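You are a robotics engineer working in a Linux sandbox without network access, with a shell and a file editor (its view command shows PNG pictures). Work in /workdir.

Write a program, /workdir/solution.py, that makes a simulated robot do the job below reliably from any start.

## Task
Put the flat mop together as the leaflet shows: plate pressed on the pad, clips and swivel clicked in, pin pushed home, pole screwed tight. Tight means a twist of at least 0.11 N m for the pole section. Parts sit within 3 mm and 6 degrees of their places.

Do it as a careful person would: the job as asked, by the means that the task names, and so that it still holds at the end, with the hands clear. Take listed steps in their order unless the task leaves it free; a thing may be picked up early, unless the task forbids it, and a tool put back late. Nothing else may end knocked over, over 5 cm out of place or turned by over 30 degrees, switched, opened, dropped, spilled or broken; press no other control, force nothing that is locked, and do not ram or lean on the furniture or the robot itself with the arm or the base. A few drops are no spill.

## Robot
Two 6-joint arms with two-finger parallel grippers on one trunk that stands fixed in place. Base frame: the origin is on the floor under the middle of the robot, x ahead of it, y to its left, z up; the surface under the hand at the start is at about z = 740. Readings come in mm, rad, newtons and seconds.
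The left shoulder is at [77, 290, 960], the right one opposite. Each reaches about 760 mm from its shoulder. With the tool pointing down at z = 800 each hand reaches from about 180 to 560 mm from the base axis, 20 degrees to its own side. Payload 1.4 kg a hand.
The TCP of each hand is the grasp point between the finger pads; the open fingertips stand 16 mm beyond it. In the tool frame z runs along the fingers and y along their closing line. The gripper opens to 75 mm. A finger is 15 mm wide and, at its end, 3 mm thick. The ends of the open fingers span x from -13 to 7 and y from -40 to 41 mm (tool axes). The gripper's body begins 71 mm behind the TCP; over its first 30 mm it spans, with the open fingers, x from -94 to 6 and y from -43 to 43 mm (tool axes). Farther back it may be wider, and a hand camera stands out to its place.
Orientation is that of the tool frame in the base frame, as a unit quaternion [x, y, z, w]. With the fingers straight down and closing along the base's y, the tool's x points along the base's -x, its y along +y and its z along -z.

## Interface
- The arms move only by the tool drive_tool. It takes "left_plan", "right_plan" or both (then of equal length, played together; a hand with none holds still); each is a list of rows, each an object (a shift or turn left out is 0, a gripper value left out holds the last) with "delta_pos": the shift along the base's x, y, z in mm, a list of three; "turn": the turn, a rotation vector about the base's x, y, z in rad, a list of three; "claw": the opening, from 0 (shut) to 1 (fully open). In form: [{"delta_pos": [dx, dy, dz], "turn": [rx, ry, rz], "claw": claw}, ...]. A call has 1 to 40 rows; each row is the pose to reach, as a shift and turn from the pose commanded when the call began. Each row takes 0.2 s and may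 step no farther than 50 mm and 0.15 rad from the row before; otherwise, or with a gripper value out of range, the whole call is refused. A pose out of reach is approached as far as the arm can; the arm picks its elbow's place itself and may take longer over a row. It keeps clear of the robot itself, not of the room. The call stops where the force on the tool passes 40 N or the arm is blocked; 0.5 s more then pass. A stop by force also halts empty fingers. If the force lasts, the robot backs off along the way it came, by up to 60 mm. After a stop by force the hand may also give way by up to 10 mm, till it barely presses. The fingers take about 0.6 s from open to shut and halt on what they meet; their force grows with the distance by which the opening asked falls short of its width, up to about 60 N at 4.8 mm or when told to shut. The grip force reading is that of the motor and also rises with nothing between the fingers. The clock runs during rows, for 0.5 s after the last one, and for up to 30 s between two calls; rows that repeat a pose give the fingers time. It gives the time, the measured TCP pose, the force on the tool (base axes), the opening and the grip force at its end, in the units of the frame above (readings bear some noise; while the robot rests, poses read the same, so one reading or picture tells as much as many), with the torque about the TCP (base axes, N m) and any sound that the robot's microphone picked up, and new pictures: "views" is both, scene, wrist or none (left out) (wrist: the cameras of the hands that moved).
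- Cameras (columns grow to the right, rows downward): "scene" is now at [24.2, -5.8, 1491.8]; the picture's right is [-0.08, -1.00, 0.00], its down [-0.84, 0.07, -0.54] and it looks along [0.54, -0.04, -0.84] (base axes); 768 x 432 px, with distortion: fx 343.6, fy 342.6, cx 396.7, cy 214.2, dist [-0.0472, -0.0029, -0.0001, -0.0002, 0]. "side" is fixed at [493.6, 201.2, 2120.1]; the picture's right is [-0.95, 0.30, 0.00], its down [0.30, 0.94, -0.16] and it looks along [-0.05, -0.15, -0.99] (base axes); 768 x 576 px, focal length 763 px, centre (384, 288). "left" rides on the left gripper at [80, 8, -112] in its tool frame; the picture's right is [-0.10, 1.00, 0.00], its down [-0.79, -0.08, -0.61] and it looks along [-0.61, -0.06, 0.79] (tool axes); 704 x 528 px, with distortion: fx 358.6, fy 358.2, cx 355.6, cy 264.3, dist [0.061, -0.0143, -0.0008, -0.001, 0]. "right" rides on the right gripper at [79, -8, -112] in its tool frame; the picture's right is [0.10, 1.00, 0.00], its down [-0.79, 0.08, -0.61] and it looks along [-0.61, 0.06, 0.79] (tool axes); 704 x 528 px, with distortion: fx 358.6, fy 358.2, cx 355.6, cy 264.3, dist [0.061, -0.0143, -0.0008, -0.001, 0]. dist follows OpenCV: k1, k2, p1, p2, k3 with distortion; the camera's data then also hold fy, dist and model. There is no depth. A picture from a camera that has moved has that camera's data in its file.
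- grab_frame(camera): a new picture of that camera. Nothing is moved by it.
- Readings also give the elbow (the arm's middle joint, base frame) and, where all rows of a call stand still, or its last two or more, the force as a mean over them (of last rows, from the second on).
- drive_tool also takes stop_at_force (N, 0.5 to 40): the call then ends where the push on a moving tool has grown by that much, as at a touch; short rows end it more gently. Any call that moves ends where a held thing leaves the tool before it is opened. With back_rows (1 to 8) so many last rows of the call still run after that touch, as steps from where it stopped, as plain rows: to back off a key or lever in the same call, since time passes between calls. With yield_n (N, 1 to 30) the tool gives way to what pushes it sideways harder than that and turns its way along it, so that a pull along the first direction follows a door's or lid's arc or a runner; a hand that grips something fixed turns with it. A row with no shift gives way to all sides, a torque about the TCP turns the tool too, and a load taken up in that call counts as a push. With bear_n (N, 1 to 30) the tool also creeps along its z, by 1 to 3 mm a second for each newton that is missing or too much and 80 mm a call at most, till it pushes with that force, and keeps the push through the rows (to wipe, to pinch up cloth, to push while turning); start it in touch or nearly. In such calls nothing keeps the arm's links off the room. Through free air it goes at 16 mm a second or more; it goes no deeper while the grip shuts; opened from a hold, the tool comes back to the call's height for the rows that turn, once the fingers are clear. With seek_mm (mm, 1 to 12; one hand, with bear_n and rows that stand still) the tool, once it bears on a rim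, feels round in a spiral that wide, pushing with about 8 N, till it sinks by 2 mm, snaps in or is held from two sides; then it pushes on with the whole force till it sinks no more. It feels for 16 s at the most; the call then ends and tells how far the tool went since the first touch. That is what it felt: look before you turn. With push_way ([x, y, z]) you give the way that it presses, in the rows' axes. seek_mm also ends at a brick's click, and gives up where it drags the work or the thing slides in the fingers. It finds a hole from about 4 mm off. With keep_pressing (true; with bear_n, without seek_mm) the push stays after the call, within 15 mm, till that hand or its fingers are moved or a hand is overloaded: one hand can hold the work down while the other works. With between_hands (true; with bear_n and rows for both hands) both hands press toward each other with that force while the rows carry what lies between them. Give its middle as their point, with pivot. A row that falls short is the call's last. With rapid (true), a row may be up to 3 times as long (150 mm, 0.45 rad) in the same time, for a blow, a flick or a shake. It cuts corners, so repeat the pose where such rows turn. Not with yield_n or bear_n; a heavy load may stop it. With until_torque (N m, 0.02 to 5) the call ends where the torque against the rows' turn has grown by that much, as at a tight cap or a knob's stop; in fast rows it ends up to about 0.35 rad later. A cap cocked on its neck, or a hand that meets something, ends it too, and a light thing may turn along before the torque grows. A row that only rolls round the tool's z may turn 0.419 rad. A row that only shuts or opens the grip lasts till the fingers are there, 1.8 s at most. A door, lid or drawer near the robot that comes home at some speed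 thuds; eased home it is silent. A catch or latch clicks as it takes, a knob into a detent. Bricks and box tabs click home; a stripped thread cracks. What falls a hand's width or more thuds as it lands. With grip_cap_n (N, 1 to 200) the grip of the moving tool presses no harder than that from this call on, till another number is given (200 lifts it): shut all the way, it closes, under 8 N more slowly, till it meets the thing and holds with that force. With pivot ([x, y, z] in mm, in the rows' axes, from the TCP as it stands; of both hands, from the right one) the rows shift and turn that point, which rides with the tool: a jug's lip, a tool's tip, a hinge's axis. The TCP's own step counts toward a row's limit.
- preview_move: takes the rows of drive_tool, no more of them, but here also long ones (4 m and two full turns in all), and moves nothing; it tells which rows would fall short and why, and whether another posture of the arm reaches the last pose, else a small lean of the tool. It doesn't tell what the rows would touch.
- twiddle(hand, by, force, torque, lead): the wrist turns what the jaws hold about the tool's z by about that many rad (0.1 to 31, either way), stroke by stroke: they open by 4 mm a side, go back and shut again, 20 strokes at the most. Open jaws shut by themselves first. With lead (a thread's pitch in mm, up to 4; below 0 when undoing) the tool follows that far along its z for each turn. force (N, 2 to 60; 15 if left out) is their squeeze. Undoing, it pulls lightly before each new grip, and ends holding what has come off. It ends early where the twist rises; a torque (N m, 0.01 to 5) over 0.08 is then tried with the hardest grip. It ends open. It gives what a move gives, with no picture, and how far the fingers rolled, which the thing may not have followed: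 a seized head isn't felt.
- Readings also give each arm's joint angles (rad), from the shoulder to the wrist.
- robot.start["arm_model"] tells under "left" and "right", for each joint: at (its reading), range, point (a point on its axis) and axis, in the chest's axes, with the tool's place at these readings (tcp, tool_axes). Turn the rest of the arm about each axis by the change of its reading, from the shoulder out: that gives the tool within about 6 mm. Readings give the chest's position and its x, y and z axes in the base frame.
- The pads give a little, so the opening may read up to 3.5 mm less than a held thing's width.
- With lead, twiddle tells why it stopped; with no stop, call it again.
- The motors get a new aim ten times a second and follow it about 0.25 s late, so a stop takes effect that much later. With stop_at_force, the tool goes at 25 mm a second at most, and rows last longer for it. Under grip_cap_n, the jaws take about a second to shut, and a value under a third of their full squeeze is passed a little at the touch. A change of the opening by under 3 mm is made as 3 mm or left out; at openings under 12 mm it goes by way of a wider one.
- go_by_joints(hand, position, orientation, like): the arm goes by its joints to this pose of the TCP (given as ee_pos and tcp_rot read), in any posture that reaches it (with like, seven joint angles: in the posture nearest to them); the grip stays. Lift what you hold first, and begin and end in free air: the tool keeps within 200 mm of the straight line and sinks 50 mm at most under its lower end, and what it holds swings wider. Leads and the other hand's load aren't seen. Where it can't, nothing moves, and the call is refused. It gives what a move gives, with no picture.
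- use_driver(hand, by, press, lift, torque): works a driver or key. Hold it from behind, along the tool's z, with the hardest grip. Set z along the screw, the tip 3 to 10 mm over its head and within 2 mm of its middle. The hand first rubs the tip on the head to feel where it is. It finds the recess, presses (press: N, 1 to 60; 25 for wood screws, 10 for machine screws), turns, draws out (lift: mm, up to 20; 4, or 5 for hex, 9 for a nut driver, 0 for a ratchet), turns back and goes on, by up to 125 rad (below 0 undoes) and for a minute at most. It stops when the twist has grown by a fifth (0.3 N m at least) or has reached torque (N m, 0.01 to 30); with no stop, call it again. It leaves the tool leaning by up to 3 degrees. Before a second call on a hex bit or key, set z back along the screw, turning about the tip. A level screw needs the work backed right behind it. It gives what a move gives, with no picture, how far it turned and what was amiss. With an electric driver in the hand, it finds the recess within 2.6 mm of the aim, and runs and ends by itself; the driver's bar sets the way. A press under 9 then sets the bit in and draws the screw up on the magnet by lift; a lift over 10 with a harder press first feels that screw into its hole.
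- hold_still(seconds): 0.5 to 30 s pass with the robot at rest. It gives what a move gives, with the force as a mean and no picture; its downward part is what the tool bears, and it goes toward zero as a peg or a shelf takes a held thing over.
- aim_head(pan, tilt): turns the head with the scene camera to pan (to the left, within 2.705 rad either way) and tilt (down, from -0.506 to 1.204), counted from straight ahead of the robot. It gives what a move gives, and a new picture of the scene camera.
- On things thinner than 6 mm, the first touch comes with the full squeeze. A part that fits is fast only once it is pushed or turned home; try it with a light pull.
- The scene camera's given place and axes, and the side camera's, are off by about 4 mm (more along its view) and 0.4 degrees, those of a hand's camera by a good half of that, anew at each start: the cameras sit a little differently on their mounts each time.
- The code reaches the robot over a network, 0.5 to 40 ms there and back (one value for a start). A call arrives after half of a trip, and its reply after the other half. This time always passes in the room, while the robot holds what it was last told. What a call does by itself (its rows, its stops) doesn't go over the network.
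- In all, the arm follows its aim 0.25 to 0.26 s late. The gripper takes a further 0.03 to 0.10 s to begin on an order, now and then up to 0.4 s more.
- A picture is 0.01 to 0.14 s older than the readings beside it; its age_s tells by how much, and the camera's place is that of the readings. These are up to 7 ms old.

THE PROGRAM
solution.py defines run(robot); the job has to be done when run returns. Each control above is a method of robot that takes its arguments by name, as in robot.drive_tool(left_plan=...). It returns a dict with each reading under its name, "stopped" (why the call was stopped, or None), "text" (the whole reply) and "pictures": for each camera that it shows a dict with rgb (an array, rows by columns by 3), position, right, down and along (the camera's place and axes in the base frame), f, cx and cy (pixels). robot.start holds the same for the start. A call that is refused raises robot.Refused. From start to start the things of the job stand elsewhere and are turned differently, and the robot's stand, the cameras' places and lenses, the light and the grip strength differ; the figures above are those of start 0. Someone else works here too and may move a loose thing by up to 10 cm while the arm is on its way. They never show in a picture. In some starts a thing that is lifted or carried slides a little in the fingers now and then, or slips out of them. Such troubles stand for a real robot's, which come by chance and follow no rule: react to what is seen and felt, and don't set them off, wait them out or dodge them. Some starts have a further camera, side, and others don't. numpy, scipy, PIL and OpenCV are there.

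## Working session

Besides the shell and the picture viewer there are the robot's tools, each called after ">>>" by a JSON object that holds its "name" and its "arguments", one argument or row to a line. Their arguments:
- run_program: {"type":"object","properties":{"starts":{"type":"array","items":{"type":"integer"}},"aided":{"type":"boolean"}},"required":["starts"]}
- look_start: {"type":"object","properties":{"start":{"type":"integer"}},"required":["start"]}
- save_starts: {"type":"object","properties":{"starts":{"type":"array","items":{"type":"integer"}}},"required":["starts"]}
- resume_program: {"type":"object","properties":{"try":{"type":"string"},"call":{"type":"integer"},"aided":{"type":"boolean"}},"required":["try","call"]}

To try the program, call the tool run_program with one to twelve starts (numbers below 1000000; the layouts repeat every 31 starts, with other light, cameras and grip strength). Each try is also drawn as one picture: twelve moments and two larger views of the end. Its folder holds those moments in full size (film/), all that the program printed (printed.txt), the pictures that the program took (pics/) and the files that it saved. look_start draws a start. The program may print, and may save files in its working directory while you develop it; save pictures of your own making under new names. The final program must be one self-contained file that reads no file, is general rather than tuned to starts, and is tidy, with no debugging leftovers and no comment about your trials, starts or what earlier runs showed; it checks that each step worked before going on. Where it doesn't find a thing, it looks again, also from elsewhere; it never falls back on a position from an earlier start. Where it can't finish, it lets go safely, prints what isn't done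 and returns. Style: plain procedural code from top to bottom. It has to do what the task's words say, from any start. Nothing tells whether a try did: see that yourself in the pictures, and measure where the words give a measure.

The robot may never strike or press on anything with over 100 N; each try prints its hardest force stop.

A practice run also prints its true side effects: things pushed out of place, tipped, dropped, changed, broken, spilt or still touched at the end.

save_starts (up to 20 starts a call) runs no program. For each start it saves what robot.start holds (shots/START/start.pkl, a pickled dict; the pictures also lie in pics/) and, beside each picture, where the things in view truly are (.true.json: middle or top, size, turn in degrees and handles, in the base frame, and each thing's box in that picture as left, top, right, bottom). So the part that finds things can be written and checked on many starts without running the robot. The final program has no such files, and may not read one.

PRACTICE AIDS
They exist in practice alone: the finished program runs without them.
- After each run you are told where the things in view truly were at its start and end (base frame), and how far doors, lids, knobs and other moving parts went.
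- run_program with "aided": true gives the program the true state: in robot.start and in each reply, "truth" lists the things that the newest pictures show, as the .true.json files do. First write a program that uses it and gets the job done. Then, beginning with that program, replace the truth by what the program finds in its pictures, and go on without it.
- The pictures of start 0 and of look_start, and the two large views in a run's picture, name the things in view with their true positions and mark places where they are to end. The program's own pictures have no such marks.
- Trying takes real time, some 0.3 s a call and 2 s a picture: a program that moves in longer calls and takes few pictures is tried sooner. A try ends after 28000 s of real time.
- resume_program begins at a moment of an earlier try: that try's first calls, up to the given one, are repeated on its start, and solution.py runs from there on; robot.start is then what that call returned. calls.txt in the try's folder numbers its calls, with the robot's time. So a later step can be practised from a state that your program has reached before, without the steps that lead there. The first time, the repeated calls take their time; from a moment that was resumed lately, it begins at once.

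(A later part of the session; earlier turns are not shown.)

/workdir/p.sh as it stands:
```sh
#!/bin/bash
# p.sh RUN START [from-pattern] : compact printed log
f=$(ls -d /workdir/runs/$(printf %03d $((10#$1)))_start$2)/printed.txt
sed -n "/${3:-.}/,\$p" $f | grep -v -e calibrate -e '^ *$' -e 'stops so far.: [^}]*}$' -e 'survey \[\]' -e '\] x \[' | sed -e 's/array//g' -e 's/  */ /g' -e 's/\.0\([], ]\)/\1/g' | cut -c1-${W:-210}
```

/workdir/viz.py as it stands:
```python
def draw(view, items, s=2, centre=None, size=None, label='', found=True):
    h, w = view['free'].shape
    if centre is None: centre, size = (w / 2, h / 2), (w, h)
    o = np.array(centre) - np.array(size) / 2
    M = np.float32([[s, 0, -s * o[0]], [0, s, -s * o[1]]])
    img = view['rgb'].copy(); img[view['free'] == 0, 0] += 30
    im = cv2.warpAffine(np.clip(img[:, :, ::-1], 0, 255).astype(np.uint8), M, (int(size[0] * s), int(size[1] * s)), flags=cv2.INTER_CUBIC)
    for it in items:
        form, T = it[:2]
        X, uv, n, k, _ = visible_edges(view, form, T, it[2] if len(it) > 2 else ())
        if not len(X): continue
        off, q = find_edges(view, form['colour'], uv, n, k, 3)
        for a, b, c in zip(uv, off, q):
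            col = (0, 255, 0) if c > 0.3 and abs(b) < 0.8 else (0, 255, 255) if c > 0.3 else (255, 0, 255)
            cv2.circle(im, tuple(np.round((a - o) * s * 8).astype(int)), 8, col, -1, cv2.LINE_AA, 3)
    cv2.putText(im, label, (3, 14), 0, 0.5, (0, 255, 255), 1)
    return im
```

```bash
cd /workdir && cat src/f_see.py src/b_parts.py
```

```text
# ---------------------------------------------------------------- looking

TAN = np.array([138.0, 130.0, 105.0])
TALL = ("leaflet", "pole", "socket", "holder")


def polygons(view, point_sets):
    return [cv2.convexHull(project(view, points).astype(np.float32))[:, 0] for points in point_sets
            if ((points - view["T"][:3, 3]) @ view["T"][:3, 2]).max() > 20]


def paint(size, outlines, grow=0):
    image = np.zeros(size, np.uint8)
    for outline in outlines:
        cv2.fillConvexPoly(image, np.round(outline * 8).astype(np.int32), 1, cv2.LINE_8, 3)
    return cv2.dilate(image, np.ones((2 * grow + 1,) * 2, np.uint8)) > 0


def silhouette(view, names, grow):
    sets = [apply(S["at"][name], s["points"]) for name in names if name in S["at"] for s in form_of(name)["solids"]]
    return paint(view["free"].shape, polygons(view, sets), grow)


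def hide_robot(view, camera):
    """Mark what the robot's own parts cover in a view."""
    for hand in HANDS:
        sets = [apply(tool(hand), piece) for piece in gripper_pieces(hand, S["opening"][hand])]
        view["free"][paint(view["free"].shape, polygons(view, sets), 3 if hand == camera else 6)] = 0
        if hand != camera:
            centres, radii = (a[0][40:] if a.ndim > 1 else a[40:] for a in arm_balls(hand, S["q"][hand][None], hand_balls(hand, 75)))
            depth = (centres - view["T"][:3, 3]) @ view["T"][:3, 2]
            for uv, radius, z in zip(project(view, centres), radii, depth):
                if z > 40:
                    cv2.circle(view["free"], (round(uv[0]), round(uv[1])), round((radius + 4) * view["f"][0] / z), 0, -1)
    if camera == "scene":
        rim_ = samples((162, -432, 862), (162, 432, 862), 50)
        outline = np.round(project(view, np.vstack([rim_, (-60, 432, 862), (-60, -432, 862)]))).astype(np.int32)
        cv2.fillPoly(view["free"], [outline], 0)


def balance(view, camera):
    """Take the camera's colour cast and brightness out, by the table's colour, and sort the pixels by colour."""
    h, w = view["free"].shape
    grid = np.mgrid[4:w:8, 4:h:8].reshape(2, -1).T
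    bare = (view["free"] > 0) & ~silhouette(view, S["at"], 4)
    grid = grid[bare[grid[:, 1], grid[:, 0]] & (table_margin(on_level(view, grid, TABLE)) > 20)]
    L = np.log(view["rgb"][grid[:, 1], grid[:, 0]] + 1)
    gain = S["gain"].get(camera, np.ones(3))
    for width in (0.09,) if camera in S["gain"] else (0.16, 0.07):
        d = L + np.log(gain / TAN)
        tan = (np.abs(d - d[:, 1:2]).max(1) < width) & (d[:, 1] > -1)
        if tan.sum() > 60:
            gain = S["gain"][camera] = gain / np.exp(np.median(d[tan], axis=0))
    view["rgb"] *= gain.astype(np.float32)
    L = np.log((cv2.GaussianBlur(view["rgb"], (0, 0), 0.6 if camera == "scene" else 1.0) + 4) / (TAN + 4))
    red, blue, light = L[..., 0] - L[..., 1], L[..., 2] - L[..., 1], L[..., 1]
    pale = (blue > 0.13) & (red > -0.33) & (red < 0.1)
    view["is"] = {"teal": (red <= -0.33) & (blue > 0.1), "red": red > 0.38, "wood": (red > 0.09) & (blue < -0.07),
                  "grey": pale & (light < 0.12) & (light > -1.1), "white": pale & (light > -0.05),
                  "table": (np.abs(red) < 0.08) & (np.abs(blue) < 0.06) & (light > -0.5)}
    bright = cv2.findContours(((blue > 0.08) & (light > 0.28)).astype(np.uint8), cv2.RETR_EXTERNAL, cv2.CHAIN_APPROX_SIMPLE)[0]
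    view["is"]["paper"] = cv2.drawContours(np.zeros((h, w), np.uint8), bright, -1, 1, -1) > 0
    view["light"] = light
    return view


def head_view():
    view = make_view(call("grab_frame", camera="scene")["pictures"]["scene"])
    hide_robot(view, "scene")
    return dict(balance(view, "scene"), reach=5)


def hand_view(hand):
    picture = call("grab_frame", camera=hand)["pictures"][hand]
    view = dict(make_view(picture), T=tool(hand) @ S["mount"][hand], hand=hand)
    hide_robot(view, hand)
    return balance(view, hand)


def find_table(view):
    """The table's top as a rectangle, from the pixels of its colour."""
    count, labels, stats, _ = cv2.connectedComponentsWithStats(
        cv2.morphologyEx((view["is"]["table"] & (view["free"] > 0)).astype(np.uint8), cv2.MORPH_OPEN, np.ones((9, 9))))
    if count < 2:
        raise Trouble("the table isn't in sight")
    points = on_level(view, np.argwhere(labels == 1 + stats[1:, 4].argmax())[:, ::-1], TABLE)
    centre, size, angle = cv2.minAreaRect(points[:, :2].astype(np.float32))
    S["table"] = pose(spin(2, math.radians(angle)), (*centre, TABLE)), np.array(size) / 2


def support_at(point, name):
    """The height of what a thing would rest on here."""
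    tops = [TABLE]
    for other, half, top in (("pad", (175, 57), PAD_TOP), ("plate", (165, 47), PLATE_TOP)):
        if other in S["at"] and name not in (other, "pad", "leaflet", "holder") and not holder_of(other):
            if (np.abs(apply(inv(S["at"][other]), point)[:2]) < half).all():
                tops.append(S["at"][other][2, 3] + top)
    return max(tops)


def resting(name, R, point):
    """The pose of a thing that rests, turned like this, with its middle over a point."""
    upright_pole = name == "pole" and R[2, 2] > 0.9
    height = (TABLE + 12 if upright_pole else support_at(point, name)) + foot_of(name, R)
    return pose(R, np.r_[(point - R @ middle_of(name))[:2], height])


def surroundings(*names):
    return [(form_of(name), T) for name, T in S["at"].items() if name not in names]


def own_pixels(view, name, apart=()):
    """The pixels that have a thing's colour and aren't explained by other things, and those that can't tell."""
    form, known = form_of(name), [other for other in S["at"] if other != name and other not in apart]
    own = view["is"][form["colour"]].copy()
    alike = [other for other in known if form_of(other)["colour"] == form["colour"] or other in ("leaflet", "pole")]
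    grow = 3 if "hand" not in view else 7
    unknown = (view["free"] == 0) | (own & silhouette(view, alike, grow)) | silhouette(view, set(known) & set(TALL), 0)
    if form["colour"] in ("grey", "teal"):
        edging = silhouette(view, [other for other in known if other in ("pad", "plate", "socket")], grow)
        dark = view["light"] < np.median(view["light"][edging]) - 0.4 if edging.any() else own
        solid = cv2.morphologyEx(own.astype(np.uint8), cv2.MORPH_OPEN, np.ones((2 * grow - 1,) * 2)) > 0
        own &= ~edging | (solid & dark if form["colour"] == "grey" else solid)
    return own & ~unknown, unknown


def overlap(view, name, T, own, unknown):
    """How well a thing's silhouette and the pixels of its colour round it cover each other (0 to 1)."""
    outlines = polygons(view, [apply(T, s["points"]) for s in form_of(name)["painted"]])
    inside, around = (paint(own.shape, outlines, grow) & ~unknown for grow in (0, 15))
    return (inside & own).sum() / max(1, (inside | (around & own)).sum())


def candidates(view, name, near=None, within=150.0, rests=None, apart=()):
    """Poses at which a thing's silhouette matches the pixels of its colour, the best first, with their scores."""
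    form, (own, unknown) = form_of(name), own_pixels(view, name, apart)
    count, labels, stats, centres = cv2.connectedComponentsWithStats(own.astype(np.uint8))
    anchor = form["painted"][0]["points"].mean(0) if name in ("pole", "leaflet") else middle_of(name)
    found = []
    for k in 1 + np.argsort(-stats[1:, 4])[:14]:
        for order, rest in enumerate(rests or rests_of(name)):
            half_turn = abs(rest[2, 2]) > 0.99 and name not in ("pin", "leaflet")
            yaws = np.arange(0, math.pi if half_turn else 2 * math.pi, math.radians(7.5 if name in ("plate", "pad", "pole") else 15))
            yaws = np.radians(np.arange(-130, -49, 5)) if name == "leaflet" else yaws[:1] if name == "pole" and half_turn else yaws
            for yaw in yaws:
                match = match_silhouette(view, name, spin(2, yaw) @ rest, anchor, centres[k], stats[k, 4], own, unknown, near, within)
                if match is None:
                    break
                found.append((match[0] - 0.03 * order, match[1], k))
    return sorted(found, key=lambda f: -f[0])


def match_silhouette(view, name, R, anchor, pixel, area, own, unknown, near, within):
    T = resting(name, R, on_level(view, [pixel], TABLE + 15)[0])
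    for _ in range(2):
        spot = apply(T, anchor)
        T = resting(name, R, apply(T, middle_of(name)) + on_level(view, [pixel], spot[2])[0] - spot)
    middle = apply(T, middle_of(name))
    if table_margin(middle) < -40 or (near is not None and np.linalg.norm((middle - near)[:2]) > within):
        return None
    outlines = polygons(view, [apply(T, s["points"]) for s in form_of(name)["painted"]])
    size = sum(cv2.contourArea(outline) for outline in outlines)
    if not outlines or not 0.1 * size < area < 12 * size:
        return None
    scale = min(1.0, 26 / math.sqrt(size))
    rim_, slack = 3, max(4, round(0.5 * math.sqrt(size) * scale))
    low = np.floor(np.vstack(outlines).min(0) * scale) - rim_ - 1
    width, height = (np.ceil(np.vstack(outlines).max(0) * scale) + rim_ + 2 - low).astype(int)
    shapes = [(outline * scale - low) * 3 + 1 for outline in outlines]
    inside, around = (cv2.resize(paint((3 * height, 3 * width), shapes, grow).astype(np.float32), (width, height),
                                 interpolation=cv2.INTER_AREA) for grow in (0, 3 * rim_))
    M = np.array([[scale, 0, slack - low[0]], [0, scale, slack - low[1]]])
    hits, blind = (cv2.warpAffine(mask.view(np.uint8), M, (width + 2 * slack, height + 2 * slack), flags=cv2.INTER_NEAREST,
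                                  borderValue=border).astype(np.float32) for mask, border in ((own, 0), (unknown, 1)))
    score = (cv2.matchTemplate(hits, 3 * inside - around, cv2.TM_CCORR) + 1.3 * cv2.matchTemplate(blind, inside, cv2.TM_CCORR)) / inside.sum() - 1
    _, best, _, where = cv2.minMaxLoc(score)
    spot = apply(T, anchor)
    moved = on_level(view, project(view, spot[None]) + (np.array(where) - slack) / scale, spot[2])[0]
    return best, resting(name, R, middle + moved - spot)


def search(view, name, near=None, within=150.0, rests=None, apart=()):
    """Find a thing in a view: the best few silhouettes are fitted to the edges, and the best fit is given."""
    close, best = "hand" in view, None
    found = candidates(view, name, near, within, rests, apart)
    for match, T, _ in [f for f in found[:6 if close else 3] if f[0] > max(0.05, found[0][0] - 0.25)]:
        for lean in (0.8, 15) if close and kind_of(name) in ("socket", "clip", "fork", "pin") else (0.8,) if close else (0.2,):
            prior = belief((12, 12, max(lean / 2, 2 if close else 1)), (lean, lean, 12))
            reaches = (14, 10, 7, 5, 3, 2, 2) if close else (5, 4, 3, 2, 2)
            result = fit_one(view, form_of(name), T, prior, surroundings(name, *apart), reaches)
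            result.update(match=match, merit=result["score"] + (0.4 if close else 1.5) * match - 0.1 * (lean > 1))
            if best is None or result["merit"] > best["merit"]:
                best = result
            if result["score"] > 0.75:
                break
    return best


def survey(view, names):
    """Find these things in a view of the head's camera, the big ones first. Gives how well each was matched."""
    before, matches = {name: S["at"].pop(name) for name in names if name in S["at"]}, {}
    for name in names:
        for rests in ([rest_like(name, before[name]) if name in before else rests_of(name)[0]], None):
            result = search(view, name, rests=rests, apart=S["seat"] if name == "plate" else ())
            if result and result["match"] > (0.55 if rests and kind_of(name) in RESTS else 0.15):
                S["at"][name], matches[name] = result["T"], result["match"]
                break
    S["overview"] = view
    return matches


# The parts (mm). Upright parts have their origin in the middle of their foot; the pin has it where its
# shaft, which points along y, leaves the head.
PAD_TOP, PLATE_TOP, BOSS_TOP, SLOT_AT, HOLE_AT, STUB = 9.0, 11.0, 24.0, 135.0, 39.0, 26.0
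FORMS = {
    "pad": shape("white", box((-175, -57.5, 0), (175, 57.5, PAD_TOP), gap=8), rim((0, 0, PAD_TOP), 165, 47.5, False, 3, BORDER)),
    "plate": shape("teal", box((-165, -47.5, 0), (165, 47.5, PLATE_TOP), 0.5, 8, gap=4),
                   ([], [block((-24.3, -20.3, PLATE_TOP), (24.3, 20.3, BOSS_TOP))]),
                   rim((SLOT_AT, 0, PLATE_TOP), 7.5, 22.4, True), rim((-SLOT_AT, 0, PLATE_TOP), 7.5, 22.4, True),
                   rim((0, 0, BOSS_TOP), 17.4, 13.4, True), rim((0, 0, BOSS_TOP), 24.3, 20.3, False)),
    "clip": shape("grey", box((-13, -31, 7.7), (13, 31, 22), 3), box((-7, -22, 0), (7, 22, 9), 0.5)),
    "fork": shape("grey", box((-17, -13, 0), (17, 13, 24), 1.5), box((-17, 6.5, 24), (17, 13, 51), 1),
                  box((-17, -13, 24), (17, -6.5, 51), 1), ring((0, 13, HOLE_AT), EY, 4.3, RIM, 16),
                  ring((0, -13, HOLE_AT), -EY, 4.3, RIM, 16)),
    "socket": shape("teal", box((-13, -6, 0), (13, 6, 28), 0.5), cone(28, 40, 7, 14.5), ring((0, 0, 84), UP, 9.2, RIM, 24),
                    cylinder((0, 0, 40), (0, 0, 84), 14.5, (0, 1), 0.8), ring((0, 6, 14), EY, 4.2, RIM, 16),
                    ring((0, -6, 14), -EY, 4.2, RIM, 16)),
    "pin": shape("red", box((-7.8, -20.8, -7.8), (7.8, 0, 7.8), 2.5), cylinder((0, 0, 0), (0, 29.5, 0), 3.85, (0, 0)),
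                 ring((0, 32, 0), EY, 2.7, OUTLINE, 16, 0.8), ([], [block((-1.6, 29, -1.6), (1.6, 31.7, 1.6))])),
    "pole": shape("teal", cylinder((0, 0, 226), (0, 0, 266), 14), cylinder((0, 0, 0), (0, 0, STUB), 8.8, (1, 0), 2),
                  cylinder((0, 0, STUB), (0, 0, 52), 13.4, (1, 0)), cone(52, 58, 13.4, 11.3),
                  bare=cylinder((0, 0, 58), (0, 0, 226), 10.8)[1]),
    "holder": shape("wood", box((-75, -40, 0), (75, 40, 36), 1, gap=5)),
    "leaflet": shape("paper", (edge((-205, -92, 0), (205, -92, 0), -EY, -UP, 0, OUTLINE, 10),
                               [hull([(x, y, z) for x in (-210, 210) for y, z in ((-92, 0), (-85, 0), (60, 262), (64, 258))])]),
                     bare=[hull([(x, y, z) for x in (-205, 205) for y, z in ((-85, 0), (97, 0), (64, 258))])]),
}

# The ways in which each thing can rest, as turns from upright, the likeliest first.
QUARTER = math.pi / 2
RESTS = {"clip": [np.eye(3), spin(1, 1.03), spin(1, QUARTER), spin(1, math.pi)], "socket": [np.eye(3), spin(0, QUARTER), spin(1, QUARTER)],
         "fork": [spin(0, QUARTER), np.eye(3), spin(1, QUARTER), spin(0, math.pi)], "pole": [np.eye(3), spin(0, QUARTER)],
         "pin": [np.eye(3), spin(0, -0.17), spin(0, QUARTER)]}


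def kind_of(name):
    return name.rstrip("12")


def form_of(name):
    return FORMS[kind_of(name)]


def corners_of(name):
    return np.vstack([s["points"] for s in form_of(name)["solids"]])


def middle_of(name):
    corners = corners_of(name)
    return (corners.min(0) + corners.max(0)) / 2


def twins(name, T):
    """The poses in which a thing looks just as it does in this one."""
    turns = spin(1, np.arange(4) * QUARTER) if name == "pin" else spin(2, np.arange(0, 2 * math.pi, math.pi / (18 if name == "pole" else 1)))
    return T @ pose(turns)


def nearest_twin(name, T, like):
    return max(twins(name, T), key=lambda U: np.trace(U[:3, :3].T @ like[:3, :3]))


def rests_of(name):
    return RESTS.get(kind_of(name), [np.eye(3)])


def rest_like(name, T):
    """The way of resting that is nearest to this pose; the pose's own turn if the thing leans on something."""
    match, R = max((((twins(name, T)[:, 2, :3] @ R[2]).max(), R) for R in rests_of(name)), key=lambda m: m[0])
    return R if match > 0.98 else T[:3, :3]


def foot_of(name, R):
    """How far a thing turned like this reaches below its origin."""
    form = form_of(name)
    outline = form["kind"] == OUTLINE
    return max(-(corners_of(name) @ R[2]).min(), (form["radius"] - form["core"] @ R[2])[outline].max())


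def finger_edges(hand):
    """The outline of the open fingers as the hand's own camera sees it, in the tool frame."""
    edges, to_camera, s0 = [], unit((1, 0, -1)), -SIDE[hand]
    lines = [((6.15, s0 * -23.5, -63.8), (6.15, s0 * -8.5, -63.8), UP, 14), ((6.15, s0 * -2, -66), (6.15, s0 * -2, -72), s0 * EY, 6)]
    for s in (-1, 1):
        tip, neck, root = (6.54, s * 40.24, 14.66), (6.54, s * 44.98, -12.14), (6.54, s * 58.43, -44.43)
        a, b, c, d = ((x, s * 37.5, z) for x, z in ((6.54, 14.66), (-4.48, 14.66), (-16.63, 1.3), (-36.91, -30)))
        lines += [(tip, neck, s * EY, 12), (neck, root, s * EY, 20), (a, b, -s * EY, 5), (b, c, -s * EY, 10),
                  (c, d, -s * EY, 14), ((6.54, s * 38, 14.66), (6.54, s * 39.74, 14.66), UP, 3)]
    for a, b, out, count in lines:
        a, b = np.array(a), np.array(b)
        edges += [np.r_[a + (b - a) * k, unit(b - a), to_camera, out, 0, RIM] for k in np.linspace(0.12, 0.88, count)]
    return shape("dark", (edges, []))


def gripper_pieces(hand, opening):
    """The corners of the convex pieces of a gripper, in the tool frame."""
    sections = ((15, -4.6, 2.8), (1.3, -16.7, 5.2), (-12, -25.5, 7.5), (-47, -48, 22.5), (-57, -55, 25), (-72, -64, 25))
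    pieces, h, s0 = [], opening / 2, -SIDE[hand]
    for s in (-1, 1):
        for part in (sections[:3], sections[2:]):
            pieces.append([(x, s * (h + y), z) for z, far, thick in part for x in (6.6, far) for y in (0, thick)])
    for xs, ys, zs in (((-12, 6.3), (-s0 * (h + 25), s0 * (36 - h)), (-76, -63.5)), ((-94, -10), (-47, 47), (-101, -64)),
                       ((-20, 3), (-47, 47), (-101, -75))):
        pieces.append([(x, y, z) for x in xs for y in ys for z in zs])
    return [np.array(p, float) for p in pieces]
```

```bash
cd /workdir && W=190 ./p.sh 36 0 | grep -n -e STEP -e TROUBLE -e insert -e 'seat ' -e plan -e 'set down' -e 'load socket' | sed -n 1,90p | cut -c1-220
```

```text
1:[2 t=7] STEP things found
3:[17 t=40] STEP plate pressed on the pad
8:[27 t=56] load socket 0.8 79 [-0.34 -0.18 -0.08 0.43 0.32 0.34]
10:[29 t=62] load socket 0.78 77 [ 0.14 -0.04 -0.22 -0.13 0.15 -0.08]
11:[30 t=66] set down socket [-1.66 0.6 -1.54 0.18 0.22 -0.2 ]
14:[37 t=76] plan plate right final 48.6 tilts [20. 20.] [503.72 -21.16 749. ]
30:[77 t=134] STEP mop laid ready
34:[81 t=144] set down plate [-1.22 0.99 1.12 0.18 0.01 0.16]
35:[84 t=148] STEP first clip clicked in
37:[89 t=159] plan clip1 left final 26 tilts [ 9.9 10. ] [450.59 107.33 752.7 ]
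44:[103 t=182] seat clip1 0.97 0.87 [ 1.34 -0.11 19.31 0.27 0.35 -0.14] <plate [413, -27, 761] -111 0> <clip [396, 226, 751] 52 0> <clip [462, 100, 782] 69 0>
47:[106 t=189] seat clip1 0.93 0.85 [-0.08 0.36 1.94 0.02 0.03 0.05] <plate [413, -27, 761] -111 0> <clip [396, 226, 751] 52 0> <clip [461, 99, 765] 69 0>
48:[106 t=189] insert clip1 0 1.9 0.4 [-0.3 0.7 5.2]
53:[112 t=198] STEP second clip clicked in
55:[118 t=217] plan clip2 left final 26 tilts [24.9 25. ] [ 358.14 -148.35 752.7 ]
62:[131 t=240] seat clip2 0.78 0.82 [ 0.61 -0.92 19.18 -0.23 -0.36 0.45] <plate [413, -27, 761] -111 0> <clip [366, -154, 783] 69 0> <clip [461, 99, 764] 69 0>
67:[136 t=254] seat clip2 0.89 0.87 [-0.19 -0.23 1.4 0.16 0.19 0.02] <plate [413, -28, 761] -111 0> <clip [366, -154, 765] 69 0> <clip [461, 99, 764] 69 0>
68:[136 t=254] insert clip2 0 1.4 0.3 [-0.7 1. 1.4]
73:[142 t=265] STEP fork clicked in
75:[148 t=285] plan fork left relay 34 tilts [ 9.53 10. ] [390. 325.57 753. ]
82:[159 t=310] set down fork [-0.4 -1.03 -0.09 -0.39 -0.02 0.02]
84:[162 t=314] plan fork left relay 34 tilts [39.68 50. ] [410. 280. 740.]
91:[173 t=336] set down fork [ 0.08 0.45 -0.3 0.23 -0.42 0.02]
93:[176 t=339] plan fork left final 26 tilts [4.89 5. ] [402.07 -20.54 752.5 ]
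100:[190 t=366] seat fork 0.65 0.72 [-0.89 2.06 29.73 0.14 0.38 0.13] <plate [413, -27, 761] -111 0> <fork [411, -26, 809] 69 1>
104:[194 t=376] seat fork 0.63 0.66 [-0.88 -0.45 12.57 -0.2 0.43 -0.04] <plate [413, -27, 761] -111 0> <fork [413, -27, 792] 69 2>
106:[196 t=379] seat fork 0.62 0.58 [-1.42 -0.22 0.03 -0.27 1.37 -0.28] <plate [413, -26, 761] -111 0> <fork [413, -27, 779] 69 2>
107:[196 t=379] insert fork 0 0 1.4 [ 0.9 -0.8 1.9]
112:[202 t=388] STEP socket set in the fork
113:[205 t=401] plan socket right final 29 tilts [30.7 30. ] [402.18 -19.44 777.5 ]
117:[213 t=416] load socket 0.69 70 [ 0.09 -0.3 0.18 0.76 0.01 0.26]
119:[215 t=422] load socket 0.7 70 [-0.29 0.19 0.78 -0.35 -1.99 0.05]
120:[218 t=426] seat socket 0.66 0.84 [-0.4 2.94 35.31 0.15 -0.23 0.71] <plate [413, -27, 761] -111 0> <socket [409, -26, 856] -111 2>
125:[223 t=440] seat socket 0.64 0.84 [ 0.5 -0.79 24.16 -0.45 -0.41 0.2 ] <plate [413, -27, 761] -111 0> <socket [413, -26, 845] -112 2>
126:[223 t=440] insert socket 0 24.2 1 [-0.4 0.7 6.1]
127:[225 t=445] seat socket 0.67 0.84 [ 0.43 -0.4 35.91 -0.16 -0.28 0.01] <plate [413, -27, 761] -111 0> <socket [413, -26, 857] -112 2>
132:[230 t=459] seat socket 0.63 0.85 [ 0.31 -0.24 24.09 -0.36 -0.02 -0.13] <plate [413, -27, 761] -111 0> <socket [413, -26, 845] -112 2>
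133:[230 t=459] insert socket 1 24.1 0.5 [-0.8 0.7 4.7]
134:[232 t=464] seat socket 0.66 0.84 [ 0.61 -0.3 35.43 -0.02 0.09 0.11] <plate [413, -27, 761] -111 0> <socket [413, -26, 856] -112 3>
137:[235 t=470] seat socket 0.63 0.83 [ 0.7 0.74 24.14 -0.26 -0. -0.07] <plate [413, -27, 761] -111 0> <socket [412, -25, 845] -112 2>
138:[235 t=470] insert socket 2 24.1 1 [-0.3 0.6 6.5]
139:[237 t=474] seat socket 0.67 0.84 [ 0.4 0.44 35.89 0.22 -0.12 0.3 ] <plate [413, -27, 761] -111 0> <socket [412, -26, 857] -112 3>
142:[240 t=481] seat socket 0.64 0.83 [ 1.75 -0.93 24.06 -0.24 -0.07 -0.29] <plate [413, -27, 761] -111 0> <socket [414, -25, 845] -112 2>
143:[240 t=481] insert socket 3 24.1 2 [-0.2 0.9 5.5]
144:[242 t=485] seat socket 0.66 0.84 [ 0.73 -0.71 36.45 -0.34 -0.24 0.41] <plate [413, -27, 761] -111 0> <socket [413, -26, 857] -112 2>
147:[245 t=492] seat socket 0.63 0.85 [-0.84 -0.13 24.07 -0.1 -0.05 0.08] <plate [413, -27, 761] -111 0> <socket [412, -27, 845] -112 3>
148:[245 t=492] insert socket 4 24.1 0.8 [0.2 0.4 3.8]
149:[247 t=496] seat socket 0.67 0.84 [-0.07 -0.62 35.77 -0.02 0.05 -0.19] <plate [413, -27, 761] -111 0> <socket [413, -27, 857] -112 3>
154:[252 t=511] seat socket 0.63 0.82 [ 0.28 -0.92 18.87 0.6 -0.2 -0.18] <plate [413, -27, 761] -111 0> <socket [414, -27, 838] -112 2>
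156:[254 t=514] seat socket 0.56 0.76 [ 0.61 -1.56 4.92 0.03 0.09 -0.33] <plate [413, -27, 761] -111 0> <socket [414, -27, 825] -112 2>
157:[254 t=514] insert socket 5 4.9 1.7 [-0.8 -0.7 3.2]
158:[256 t=519] seat socket 0.66 0.84 [ 0.25 -1.37 33.87 -0.81 -0.38 0.3 ] <plate [412, -27, 761] -111 0> <socket [413, -27, 855] -112 2>
161:[259 t=526] seat socket 0.63 0.85 [-0.04 1.47 24.22 -0.16 -0.15 0.08] <plate [412, -27, 761] -111 0> <socket [410, -26, 845] -112 3>
162:[259 t=526] insert socket 6 24.2 1.4 [0.5 0.4 5. ]
163:[261 t=530] seat socket 0.67 0.85 [ 0.8 -0.46 35.86 -0.2 -0.22 0.18] <plate [412, -27, 761] -111 0> <socket [412, -26, 857] -112 2>
166:[264 t=537] seat socket 0.63 0.83 [-0.81 -0.28 24.07 -0.3 0.02 -0.13] <plate [412, -27, 761] -111 0> <socket [411, -27, 845] -112 2>
167:[264 t=537] insert socket 7 24.1 0.8 [ 0.2 -0.7 5.5]
168:[266 t=541] seat socket 0.67 0.84 [-0.37 -0.23 35.31 -0.1 0.18 -0. ] <plate [412, -27, 761] -111 0> <socket [412, -27, 856] -112 3>
173:[271 t=556] seat socket 0.64 0.83 [ 1. -1.1 19.68 0.81 0.01 -0.5 ] <plate [412, -27, 761] -111 0> <socket [414, -26, 839] -113 2>
175:[273 t=559] seat socket 0.61 0.7 [ 1.83 -0.79 9.31 0.38 -0.32 -0.07] <plate [412, -27, 761] -111 0> <socket [414, -26, 828] -112 2>
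176:[273 t=559] insert socket 8 9.3 2 [-1.3 0.1 2.1]
177:[275 t=564] seat socket 0.66 0.85 [-0.18 -2.41 33.32 -1.16 -0.14 0.43] <plate [412, -26, 761] -111 0> <socket [413, -27, 854] -112 2>
180:[278 t=570] seat socket 0.65 0.84 [ 1.6 1.17 24.17 -0.02 -0.01 0.15] <plate [412, -26, 761] -111 0> <socket [411, -24, 845] -112 3>
181:[278 t=570] insert socket 9 24.2 2 [-0.4 1.1 5.7]
182:[280 t=575] seat socket 0.68 0.84 [ 0.31 -0.52 35.67 0.35 -0.06 0.03] <plate [412, -26, 761] -111 0> <socket [412, -26, 857] -112 3>
185:[283 t=581] seat socket 0.64 0.83 [ 0.22 -0.86 19.23 1.04 -0.05 -0.1 ] <plate [412, -26, 761] -111 0> <socket [413, -27, 838] -112 2>
187:[285 t=585] seat socket 0.59 0.69 [ 0.81 -0.96 8.04 0.55 -0. 0.03] <plate [412, -26, 761] -111 0> <socket [413, -26, 827] -112 2>
188:[285 t=585] insert socket 10 8 1.3 [-0.8 0.1 2.6]
189:[287 t=590] seat socket 0.67 0.84 [-0.42 -3.39 33.6 -1.3 -0.15 0.54] <plate [411, -26, 761] -111 0> <socket [413, -28, 854] -112 2>
193:[291 t=600] seat socket 0.63 0.85 [ 0.01 -0.9 24.03 0.01 0.16 -0.01] <plate [411, -26, 761] -111 0> <socket [412, -26, 845] -112 3>
194:[291 t=600] insert socket 11 24 0.9 [-0.5 0.1 5.1]
195:[291 t=600] TROUBLE the socket doesn't go into its place
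198:[301 t=620] STEP socket set in the fork
200:[309 t=638] plan socket right final 29 tilts [29.89 30. ] [400.59 -18.45 777.5 ]
204:[317 t=657] load socket 0.73 73 [-1.05 0.01 0.03 -0.1 -0.68 -0.34]
206:[319 t=663] load socket 0.73 73 [-0.64 0.04 1.88 0.03 -1.58 0.1 ]
207:[322 t=666] seat socket 0.69 0.84 [ 0.34 -0.18 36.23 0.15 -0.14 0.41] <plate [411, -26, 761] -111 0> <socket [411, -26, 857] -111 3>
211:[326 t=677] seat socket 0.65 0.85 [ 0.22 -0.48 24.07 -0.02 -0.16 0.01] <plate [411, -26, 761] -111 0> <socket [411, -26, 845] -112 3>
212:[326 t=677] insert socket 0 24.1 0.6 [-0.8 0.2 4.8]
213:[328 t=681] seat socket 0.67 0.85 [ 0.03 -0.01 32.97 0.1 0.15 -0.08] <plate [411, -26, 761] -111 0> <socket [411, -26, 854] -112 3>
217:[332 t=692] seat socket 0.64 0.85 [ 0.37 -0.6 24.08 -0.08 -0.01 0.12] <plate [411, -26, 761] -111 0> <socket [411, -26, 845] -112 3>
218:[332 t=692] insert socket 1 24.1 0.7 [-0.9 0.9 6.4]
219:[334 t=696] seat socket 0.68 0.85 [ 1.02 0.46 35.22 0.25 -0.14 0.15] <plate [411, -26, 761] -111 0> <socket [411, -25, 856] -112 3>
225:[340 t=715] seat socket 0.66 0.82 [-1.17 0.44 24.08 -0.03 0.21 0.01] <plate [411, -26, 761] -111 0> <socket [410, -27, 845] -112 3>
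226:[340 t=715] insert socket 2 24.1 1.2 [0.9 0.5 5.8]
227:[342 t=719] seat socket 0.68 0.84 [-0.2 -0.15 35.38 -0.15 0.08 0.18] <plate [411, -26, 761] -111 0> <socket [411, -26, 856] -112 2>
230:[345 t=726] seat socket 0.65 0.84 [-0.23 0.66 24.07 -0.03 0.09 0.11] <plate [411, -26, 761] -111 0> <socket [410, -26, 845] -112 3>
231:[345 t=726] insert socket 3 24.1 0.6 [-0.1 0.2 6.3]
232:[347 t=730] seat socket 0.68 0.84 [-0.81 0.24 35.8 -0.07 0.12 -0.07] <plate [411, -26, 761] -111 0> <socket [410, -27, 857] -112 3>
235:[350 t=737] seat socket 0.64 0.84 [-0.87 1.08 24.17 -0.11 -0.18 0.08] <plate [411, -26, 761] -111 0> <socket [409, -27, 845] -112 3>
```

```bash
cd /workdir && cat t35.py; cat dev.py; cat src/x_log.py; python3 t35.py 36 0 190 203 fork plate | cut -c1-260 | head -40
```

```text
exec(open('dev.py').read())
def dump(run,st,a,b,names=('section','holder')):
    L=load(run,st); off=L[0].get('offset',0)
    for i in range(a,b):
        e=L[i-off]
        h=[h for h in HANDS if h+'_plan' in e['kw']]
        hand=h[0] if h else None
        t=' '.join(f"{t['name'].split()[-1]} {t['centre']} {t['yaw']} {t['tilt']}" for t in e.get('truth',[]) if any(n in t['name'] for n in names))
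        print(i,e['call'],round(e.get('time',0),1),*( (hand,len(e['kw'][hand+'_plan']),e[hand+'_ee_pos'],e[hand+'_contact_force'],e[hand+'_opening'],e[hand+'_finger_force']) if hand and hand+'_ee_pos' in e else ()),e.get('heard',''),t)
if __name__=='__main__':
    dump(*map(int,sys.argv[1:5]),*([sys.argv[5:]] if len(sys.argv)>5 else []))
import sys,pickle,glob
for f in ('a_kin','b_shapes','b_parts','c_plan','d_vision','e_robot','f_see','g_find','h_grasp','x_dog','x_log'):
    exec(open(f'/workdir/src/{f}.py').read())
from lg import pic,crop
from mont import mont
exec(open('/workdir/viz.py').read())
def load(run,start=None):
    d=glob.glob(f'/workdir/runs/{int(run):03d}_start{"*" if start is None else start}')[0]
    return pickle.load(open(d+'/log.pkl','rb'))
def restore(e):
    S.clear(); S.update(pickle.loads(pickle.dumps(e['S']))); take_readings(e)
def view_of(L,i,cam=None):
    e=L[i]; restore(e); cam=cam or list(e['pictures'])[0]
    v=make_view(pic(e,cam))
    if cam!='scene': v=dict(v,T=tool(cam)@S['mount'][cam],hand=cam)
    hide_robot(v,cam); v=balance(v,cam)
    return dict(v,reach=5) if cam=='scene' else v
def note(*a): print(*a)
def rectify(v,T,z,x0,x1,y0,y1,s=4,grid=10):
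    xs,ys=np.meshgrid(np.arange(x0,x1,1/s),np.arange(y1,y0,-1/s))
    uv=project(v,apply(T,np.column_stack([xs.ravel(),ys.ravel(),np.full(xs.size,z)]))).reshape(*xs.shape,2).astype(np.float32)
    im=np.clip(cv2.remap(v['rgb'],uv,None,cv2.INTER_CUBIC)[:,:,::-1]*1.2,0,255).astype(np.uint8).copy()
    for x in np.arange(math.ceil(x0/grid)*grid,x1,grid):
        for y in np.arange(math.ceil(y0/grid)*grid,y1,grid): cv2.circle(im,(round((x-x0)*s),round((y1-y)*s)),1,(0,0,255),-1)
    return im
def show(L,i,names,s=2,size=(230,200),label=None,after=True):
    v=view_of(L,i); at=L[i+1]['S']['at'] if after and i+1<len(L) else S['at']
    c=project(v,apply(at[names[0]],middle_of(names[0]))[None])[0]
    c=np.clip(c,np.array(size)/2,np.array(v['free'].shape[::-1])-np.array(size)/2)
    return draw(v,[(form_of(n),at[n]) for n in names],s,c,size,label or str(i))


# ---- development logging
import pickle
LOG = []
np.set_printoptions(precision=2, suppress=True, linewidth=170)


class Spy:
    def __init__(self, robot):
        self.robot = robot; self.start = robot.start; self.Refused = robot.Refused
        self.keep('start', {}, robot.start); LOG[0]['offset'] = globals().get('OFFSET', 0)

    def keep(self, name, kw, r):
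        e = {k: v for k, v in r.items() if k not in ('pictures', 'text')}
        e['pictures'] = {c: dict(p, rgb=cv2.imencode('.jpg', p['rgb'][:, :, ::-1], [cv2.IMWRITE_JPEG_QUALITY, 97, cv2.IMWRITE_JPEG_SAMPLING_FACTOR, cv2.IMWRITE_JPEG_SAMPLING_FACTOR_444])[1]) for c, p in r.get('pictures', {}).items()}
        e['call'] = name; e['kw'] = kw
        e['S'] = pickle.loads(pickle.dumps({k: v for k, v in S.items() if k not in ('robot', 'views', 'overview')}))
        LOG.append(e)

    def __getattr__(self, name):
        def f(**kw):
            _DOG['in_call'] = True
            try: r = getattr(self.robot, name)(**kw)
            finally: _DOG.update(in_call=False, t=time.time())
            self.keep(name, kw, r)
            extra = {k: v for k, v in r.items() if k not in self.start and k not in ('stopped', 'text', 'taken', 'pictures', 'truth') and 'allow a turn' not in k and 'mean force' not in k and 'stops so far' not in k and 'stopped in' not in k and 'is in reach' not in k}
            if extra or r.get('stopped'): note('REPLY', name, r.get('stopped'), extra)
            return r
        return f


np.set_printoptions(legacy='1.25')


def note(*a):
    t = [e['time'] for e in LOG if 'time' in e]
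    print(f'[{len(LOG) - 1 + LOG[0]["offset"]} t={t[-1]:.0f}]', *a, flush=True)


def finish():
    print(' ' * 2600)
    _DOG['done'] = True
    print('real time', round(time.time() - _DOG['t0']), 'cpu', round(time.process_time()), 'calls', len(LOG), 'pictures', sum(len(e['pictures']) for e in LOG))
    pickle.dump(LOG, open('log.pkl', 'wb'))


def truth_things(r):
    names = {'mop pad': 'pad', 'mop plate': 'plate', 'pole socket': 'socket', 'hinge pin': 'pin', 'end clip': 'clip', 'swivel fork': 'fork', 'pole section': 'pole', 'mop parts holder': 'holder', 'mop leaflet': 'leaflet'}
    out = {}
    for t in r['truth']:
        n = names[t['name']]; R = spin(2, math.radians(t['yaw']))
        mid = {'pin': (0, 5.5, 0)}.get(n, (0, 0, t['size'][2] / 2))
        if n == 'fork' and t['tilt'] > 45: R = R @ spin(0, math.pi / 2)
        if n == 'clip': n += '2' if 'clip1' in out else '1'
        out[n] = pose(R, np.array(t['centre']) - R @ mid)
    return out


def truly(*names):
    r = [e for e in LOG if e.get('truth')]
    return ' '.join(f"<{t['name'].split()[-1]} {t['centre']} {t['yaw']} {t['tilt']}>" for t in r[-1]['truth'] if any(n in t['name'] for n in names)) if r else ''


def D(d):
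    return np.asarray(d) * (1, 1, 1, 57.3, 57.3, 57.3)


def resume_state(robot):
    import base64, zlib
    S.clear(); S.update(pickle.loads(zlib.decompress(base64.b64decode(STATE)))); S.setdefault('upset', set()); S['robot'] = robot; take_readings(robot.start)
190 grab_frame 0  plate [413.0, -27.0, 761.0] -111.0 0 fork [411.0, -26.0, 809.0] 69.0 1
191 drive_tool 369.5 left 16 [408.4, -29.0, 822.5] [1.3, -1.1, 0.0] 25.4 60.4  plate [413.0, -27.0, 761.0] -111.0 0 fork [413.0, -26.0, 804.0] 69.0 2
192 drive_tool 373.5 left 17 [409.2, -28.8, 822.2] [0.1, -0.3, 0.2] 25.4 59.8  plate [413.0, -27.0, 761.0] -111.0 0 fork [413.0, -26.0, 804.0] 69.0 2
193 drive_tool 376.2 left 11 [409.2, -29.6, 809.9] [0.0, 0.5, -0.2] 25.4 59.9  plate [413.0, -27.0, 761.0] -111.0 0 fork [413.0, -27.0, 792.0] 69.0 2
194 grab_frame 0  plate [413.0, -27.0, 761.0] -111.0 0 fork [413.0, -27.0, 792.0] 69.0 2
195 drive_tool 379.0 left 11 [409.2, -29.9, 796.9] [0.9, -0.8, 1.9] 25.4 59.6  plate [413.0, -26.0, 761.0] -111.0 0 fork [413.0, -27.0, 779.0] 69.0 2
196 grab_frame 0  plate [413.0, -26.0, 761.0] -111.0 0 fork [413.0, -27.0, 779.0] 69.0 2
197 drive_tool 380.6 left 5 [408.5, -29.7, 795.4] [0.3, 0.9, 7.1] 25.4 60.2  plate [413.0, -26.0, 761.0] -111.0 0 fork [413.0, -27.0, 779.0] 69.0 2
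198 drive_tool 382.1 left 5 [408.0, -30.1, 794.4] [-0.2, -0.8, 11.3] 25.4 59.5  plate [413.0, -26.0, 761.0] -111.0 0 fork [413.0, -27.0, 778.0] 69.0 2
199 drive_tool 383.5 left 4 [407.3, -29.9, 792.8] [-1.0, 2.3, 14.8] 25.4 60.3 snap plate [413.0, -27.0, 761.0] -111.0 0 fork [413.0, -27.0, 778.0] 69.0 0
200 drive_tool 385.4 left 7 [408.7, -29.6, 795.4] [-0.8, 1.7, 0.9] 25.4 60.4  plate [413.0, -27.0, 761.0] -111.0 0 fork [413.0, -27.0, 778.0] 69.0 0
201 drive_tool 386.7 left 3 [408.8, -29.5, 795.3] [-0.8, 1.3, 0.4] 43.4 0.0  plate [413.0, -27.0, 761.0] -111.0 0 fork [413.0, -27.0, 778.0] 69.0 0
202 drive_tool 388.4 left 6 [407.5, -25.7, 835.8] [0.2, -0.6, -0.5] 43.4 0.0  plate [413.0, -27.0, 761.0] -111.0 0 fork [413.0, -27.0, 778.0] 69.0 0
```

```bash
cd /workdir && for d in runs/0[23][0-9]_start*; do s=$(grep -a ' insert ' $d/printed.txt | awk '{print $4, $5}' | awk '{c[$1]++} END {for (k in c) printf "%s:%d ", k, c[k]}'); [ -n "$s" ] && echo $d $s; done | tail -32
```

```text
runs/034_start7 plate:1
runs/035_start1 plate:2
runs/035_start12 pole:2 socket:1 clip1:1 clip2:1 plate:1 pin:1 fork:1
runs/035_start13 pole:1 socket:1 clip1:1 clip2:1 plate:1 pin:1 fork:1
runs/035_start7 socket:1 clip1:1 clip2:1 plate:1 pin:1 fork:1
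runs/036_start0 socket:96 clip1:1 clip2:1 fork:1
runs/036_start1 pole:1 socket:3 clip1:1 clip2:1 pin:1 fork:1
runs/036_start11 pole:2 socket:1 clip1:1 clip2:1 pin:1 fork:2
```

```bash
cd /workdir && W=230 ./p.sh 36 1 'STEP pole stood' | grep -v -e ' turn ' | head -70 | cut -c1-250
```

```text
[345 t=627] STEP pole stood in the socket
[349 t=633] spot pole (0.78, 75, 9, ([-4.7 , -8.18, 1.43, 0.03, 0.06, -0.89]))
[349 t=633] plan pole right final 21.6 tilts [60.05 60. ] [406.93 -43.27 835.5 ]
[351 t=636] spot pole (0.85, 43, 9, ([-0.07, 2.64, -2.09, -0.41, -0.04, 0.02]))
[352 t=640] at grasp [-0.73 0.74 -0.71 -0.05 0.32 -0.03]
[354 t=643] route 852 15 100 2
[361 t=661] load pole 0.36 21 [10.7 4.38 -0.28 0.64 1.04 1.47]
[363 t=661] seat pole 0.22 0.57 [-4.05 16.79 33.07 3.3 1.26 -1.83] <plate [413, -40, 761] -104 0> <section [415, -42, 982] 76 8>
[363 t=661] TROUBLE the pole or the mop isn't where it should be
[369 t=673] route 785 15 100 2
[377 t=691] look round {'leaflet': 0.9, 'holder': 0.78, 'pole': 0.6} {'pole'}
[377 t=691] STEP pole stood in the socket
[385 t=707] examine pole 3 (0.19, 0.41, ([-0., 1., -0.]), ([ 441.31, -372.21, 753.72])) <socket [413, -41, 819] 77 0> <section [463, -378, 754] -8 90>
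[387 t=714] look round {'leaflet': 0.9, 'holder': 0.81, 'pole': 0.58} {'pole'}
[393 t=724] examine pole 3 (0.37, 0.62, ([ 0.11, 0.99, -0.08]), ([ 449.91, -374.11, 752.3 ])) <socket [413, -41, 819] 77 0> <section [463, -378, 754] -8 90>
[393 t=724] plan pole right final 21.6 tilts [35.15 60. ] [406.5 -43.13 835.5 ]
[395 t=729] spot pole (0.51, 30, 9, ([ 5.41, 4.11, 0.6 , -0.43, 0.06, -2.4 ]))
[397 t=737] at grasp [ 0.03 -1.53 2.29 0.13 0.21 0.02]
[399 t=740] REPLY drive_tool stopped in row 5 (right hand): the held thing left the tool; the commanded pose is now the measured one {}
[399 t=740] TROUBLE stopped in row 5 (right hand): the held thing left the tool; the commanded pose is now the measured one
[403 t=747] adrift [ 0.65 0.1 -0.05 -0.33 0.14 0.41]
[404 t=748] afresh [ 0.36 0.04 0.06 -0.35 0.16 0.21]
[405 t=748] look round {'leaflet': 0.9, 'holder': 0.82, 'pole': 0.63} {'pole'}
[405 t=748] STEP pole stood in the socket
[413 t=764] examine pole 3 (0.16, 0.48, ([ 0. , 1. , -0.02]), ([ 434.69, -373.56, 751.21])) <socket [413, -41, 819] 77 0> <section [460, -377, 754] -7 90>
[415 t=770] look round {'leaflet': 0.9, 'holder': 0.81, 'pole': 0.62} {'pole'}
[421 t=780] examine pole 3 (0.13, 0.24, ([0. , 1. , 0.03]), ([ 377.85, -361.97, 760.07])) <socket [413, -41, 819] 77 0> <section [460, -377, 754] -7 90>
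[423 t=783] hunt pole [ 440. -500. 765.] (0.41, 0.39)
[429 t=793] examine pole 3 (0.17, 0.43, ([-0., 1., -0.]), ([ 438.97, -372.72, 753.69])) <socket [413, -41, 819] 77 0> <section [460, -377, 754] -7 90>
[431 t=797] hunt pole [ 480. -240. 765.] (0.49, 0.89)
[437 t=804] examine pole 3 (0.47, 0.65, ([-0.07, 1. , -0.02]), ([ 451.2 , -357.72, 751.91])) <socket [413, -41, 819] 77 0> <section [460, -377, 754] -7 90>
[437 t=804] plan pole right final 21.6 tilts [31.39 60. ] [406.48 -43.22 835.5 ]
[439 t=808] spot pole (0.64, 36, 9, ([ 0.46, -1. , -0.43, 0.47, -0.07, -0.43]))
[441 t=815] at grasp [-0.29 -0.58 3.31 0.13 0.16 -0.25]
[443 t=818] route 785 15 100 3
[450 t=838] load pole 0.51 30 [-6.18 2.82 10.33 -0.43 -3.92 0.84]
[452 t=838] seat pole 0.3 0.69 [ 1.98 -0.26 41.75 -0.19 -0.37 -0.17] <plate [413, -40, 761] -104 0> <section [411, -45, 1034] 112 178>
[458 t=852] load pole 0.41 24 [-4.01 2.3 4.55 -0.31 -1.96 0.68]
[460 t=852] seat pole 0.39 0.68 [ 2.38 -0.64 35.76 -0.4 -0.16 -0.15] <plate [413, -40, 761] -104 0> <section [411, -44, 1028] 112 178>
[462 t=857] stroke 0 [-1.3 0.46 29.78]
[464 t=860] stroke 1 [-0.31 0.51 31.31]
[466 t=863] went on [-0.82 1.06 17.4 ]
[468 t=863] seat pole 0.74 0.67 [ 1.06 -1.69 17.9 -0.72 0. 0.52] <plate [413, -40, 761] -104 0> <section [413, -43, 1010] 113 179>
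[470 t=865] went on [0.25 2.48 8.43]
[472 t=865] seat pole 0.93 0.66 [-0.29 -1.57 8.17 -0.57 0.39 0.37] <plate [413, -40, 761] -104 0> <section [413, -43, 1001] 113 179>
[472 t=865] insert pole 0 8.2 1.6 [0.7 0.1 0.1]
[473 t=871] STEP pole screwed tight
[489 t=894] stroke 0 [ 0.77 -0.15 -0. 0. 0. -0.1 ] <plate [413, -40, 761] -104 0> <socket [413, -41, 819] 76 0> <section [405, -40, 994] -8 180>
[507 t=928] stroke 1 [-0.03 0.11 0. -0. 0. -0.21] <plate [413, -40, 761] -104 0> <socket [413, -40, 819] 75 0> <section [413, -38, 994] -128 180>
[525 t=961] stroke 2 [ 0.3 -0.12 -0. -0. 0. -0.18] <plate [413, -40, 761] -104 0> <socket [413, -41, 819] 75 0> <section [415, -39, 994] 110 180>
[543 t=995] stroke 3 [-0.12 0.08 0. 0. 0. -0. ] <plate [413, -40, 761] -104 0> <socket [413, -40, 819] 75 0> <section [417, -42, 994] -11 180>
[561 t=1029] stroke 4 [-0.01 0.11 0. -0. 0. 0.02] <plate [413, -40, 761] -104 0> <socket [413, -40, 819] 74 0> <section [413, -39, 994] -133 180>
[579 t=1062] stroke 5 [-0.1 0.01 0. -0. 0. -0.02] <plate [413, -40, 761] -104 0> <socket [413, -40, 819] 74 0> <section [415, -39, 994] 106 180>
[597 t=1096] stroke 6 [ 0.21 -0.07 -0. 0. 0. -0.09] <plate [413, -40, 761] -104 0> <socket [413, -40, 819] 74 0> <section [415, -40, 994] -16 180>
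[615 t=1129] stroke 7 [-0.09 0.12 0. -0. 0. -0. ] <plate [413, -40, 761] -104 0> <socket [413, -40, 819] 74 0> <section [412, -44, 994] -137 180>
[633 t=1162] stroke 8 [-0.27 0.04 0. -0. 0. -0.1 ] <plate [413, -40, 761] -104 0> <socket [413, -40, 819] 74 0> <section [410, -36, 994] 103 180>
[651 t=1196] stroke 9 [ 0.17 -0.1 -0. 0. 0. -0.03] <plate [413, -40, 761] -104 0> <socket [413, -40, 819] 74 0> <section [419, -43, 994] -18 180>
[669 t=1230] stroke 10 [-0.15 0.1 0. -0. 0. 0.1 ] <plate [413, -40, 761] -104 0> <socket [413, -40, 819] 74 0> <section [412, -35, 994] -138 180>
[686 t=1263] REPLY drive_tool None {'heard': 'thud'}
[687 t=1263] stroke 11 [ 0.12 -0.19 -0. 0. 0. 0.04] <plate [413, -40, 761] -104 0> <socket [413, -40, 819] 75 0> <section [568, -79, 834] -163 129>
[690 t=1274] TROUBLE the fingers have missed the pole
[695 t=1283] look round {'leaflet': 0.78, 'holder': 0.82} set()
[695 t=1283] STEP pole screwed tight
[699 t=1292] spot pole (0, 0, 9, ([0., 0., 0., 0., 0., 0.]))
[700 t=1293] TROUBLE the pole can't be taken where it stands
[705 t=1302] look round {'leaflet': 0.78, 'holder': 0.79} set()
[705 t=1302] STEP pole screwed tight
[709 t=1311] spot pole (0, 0, 9, ([0., 0., 0., 0., 0., 0.]))
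[710 t=1312] TROUBLE the pole can't be taken where it stands
[715 t=1322] look round {'leaflet': 0.78, 'holder': 0.83} set()
```

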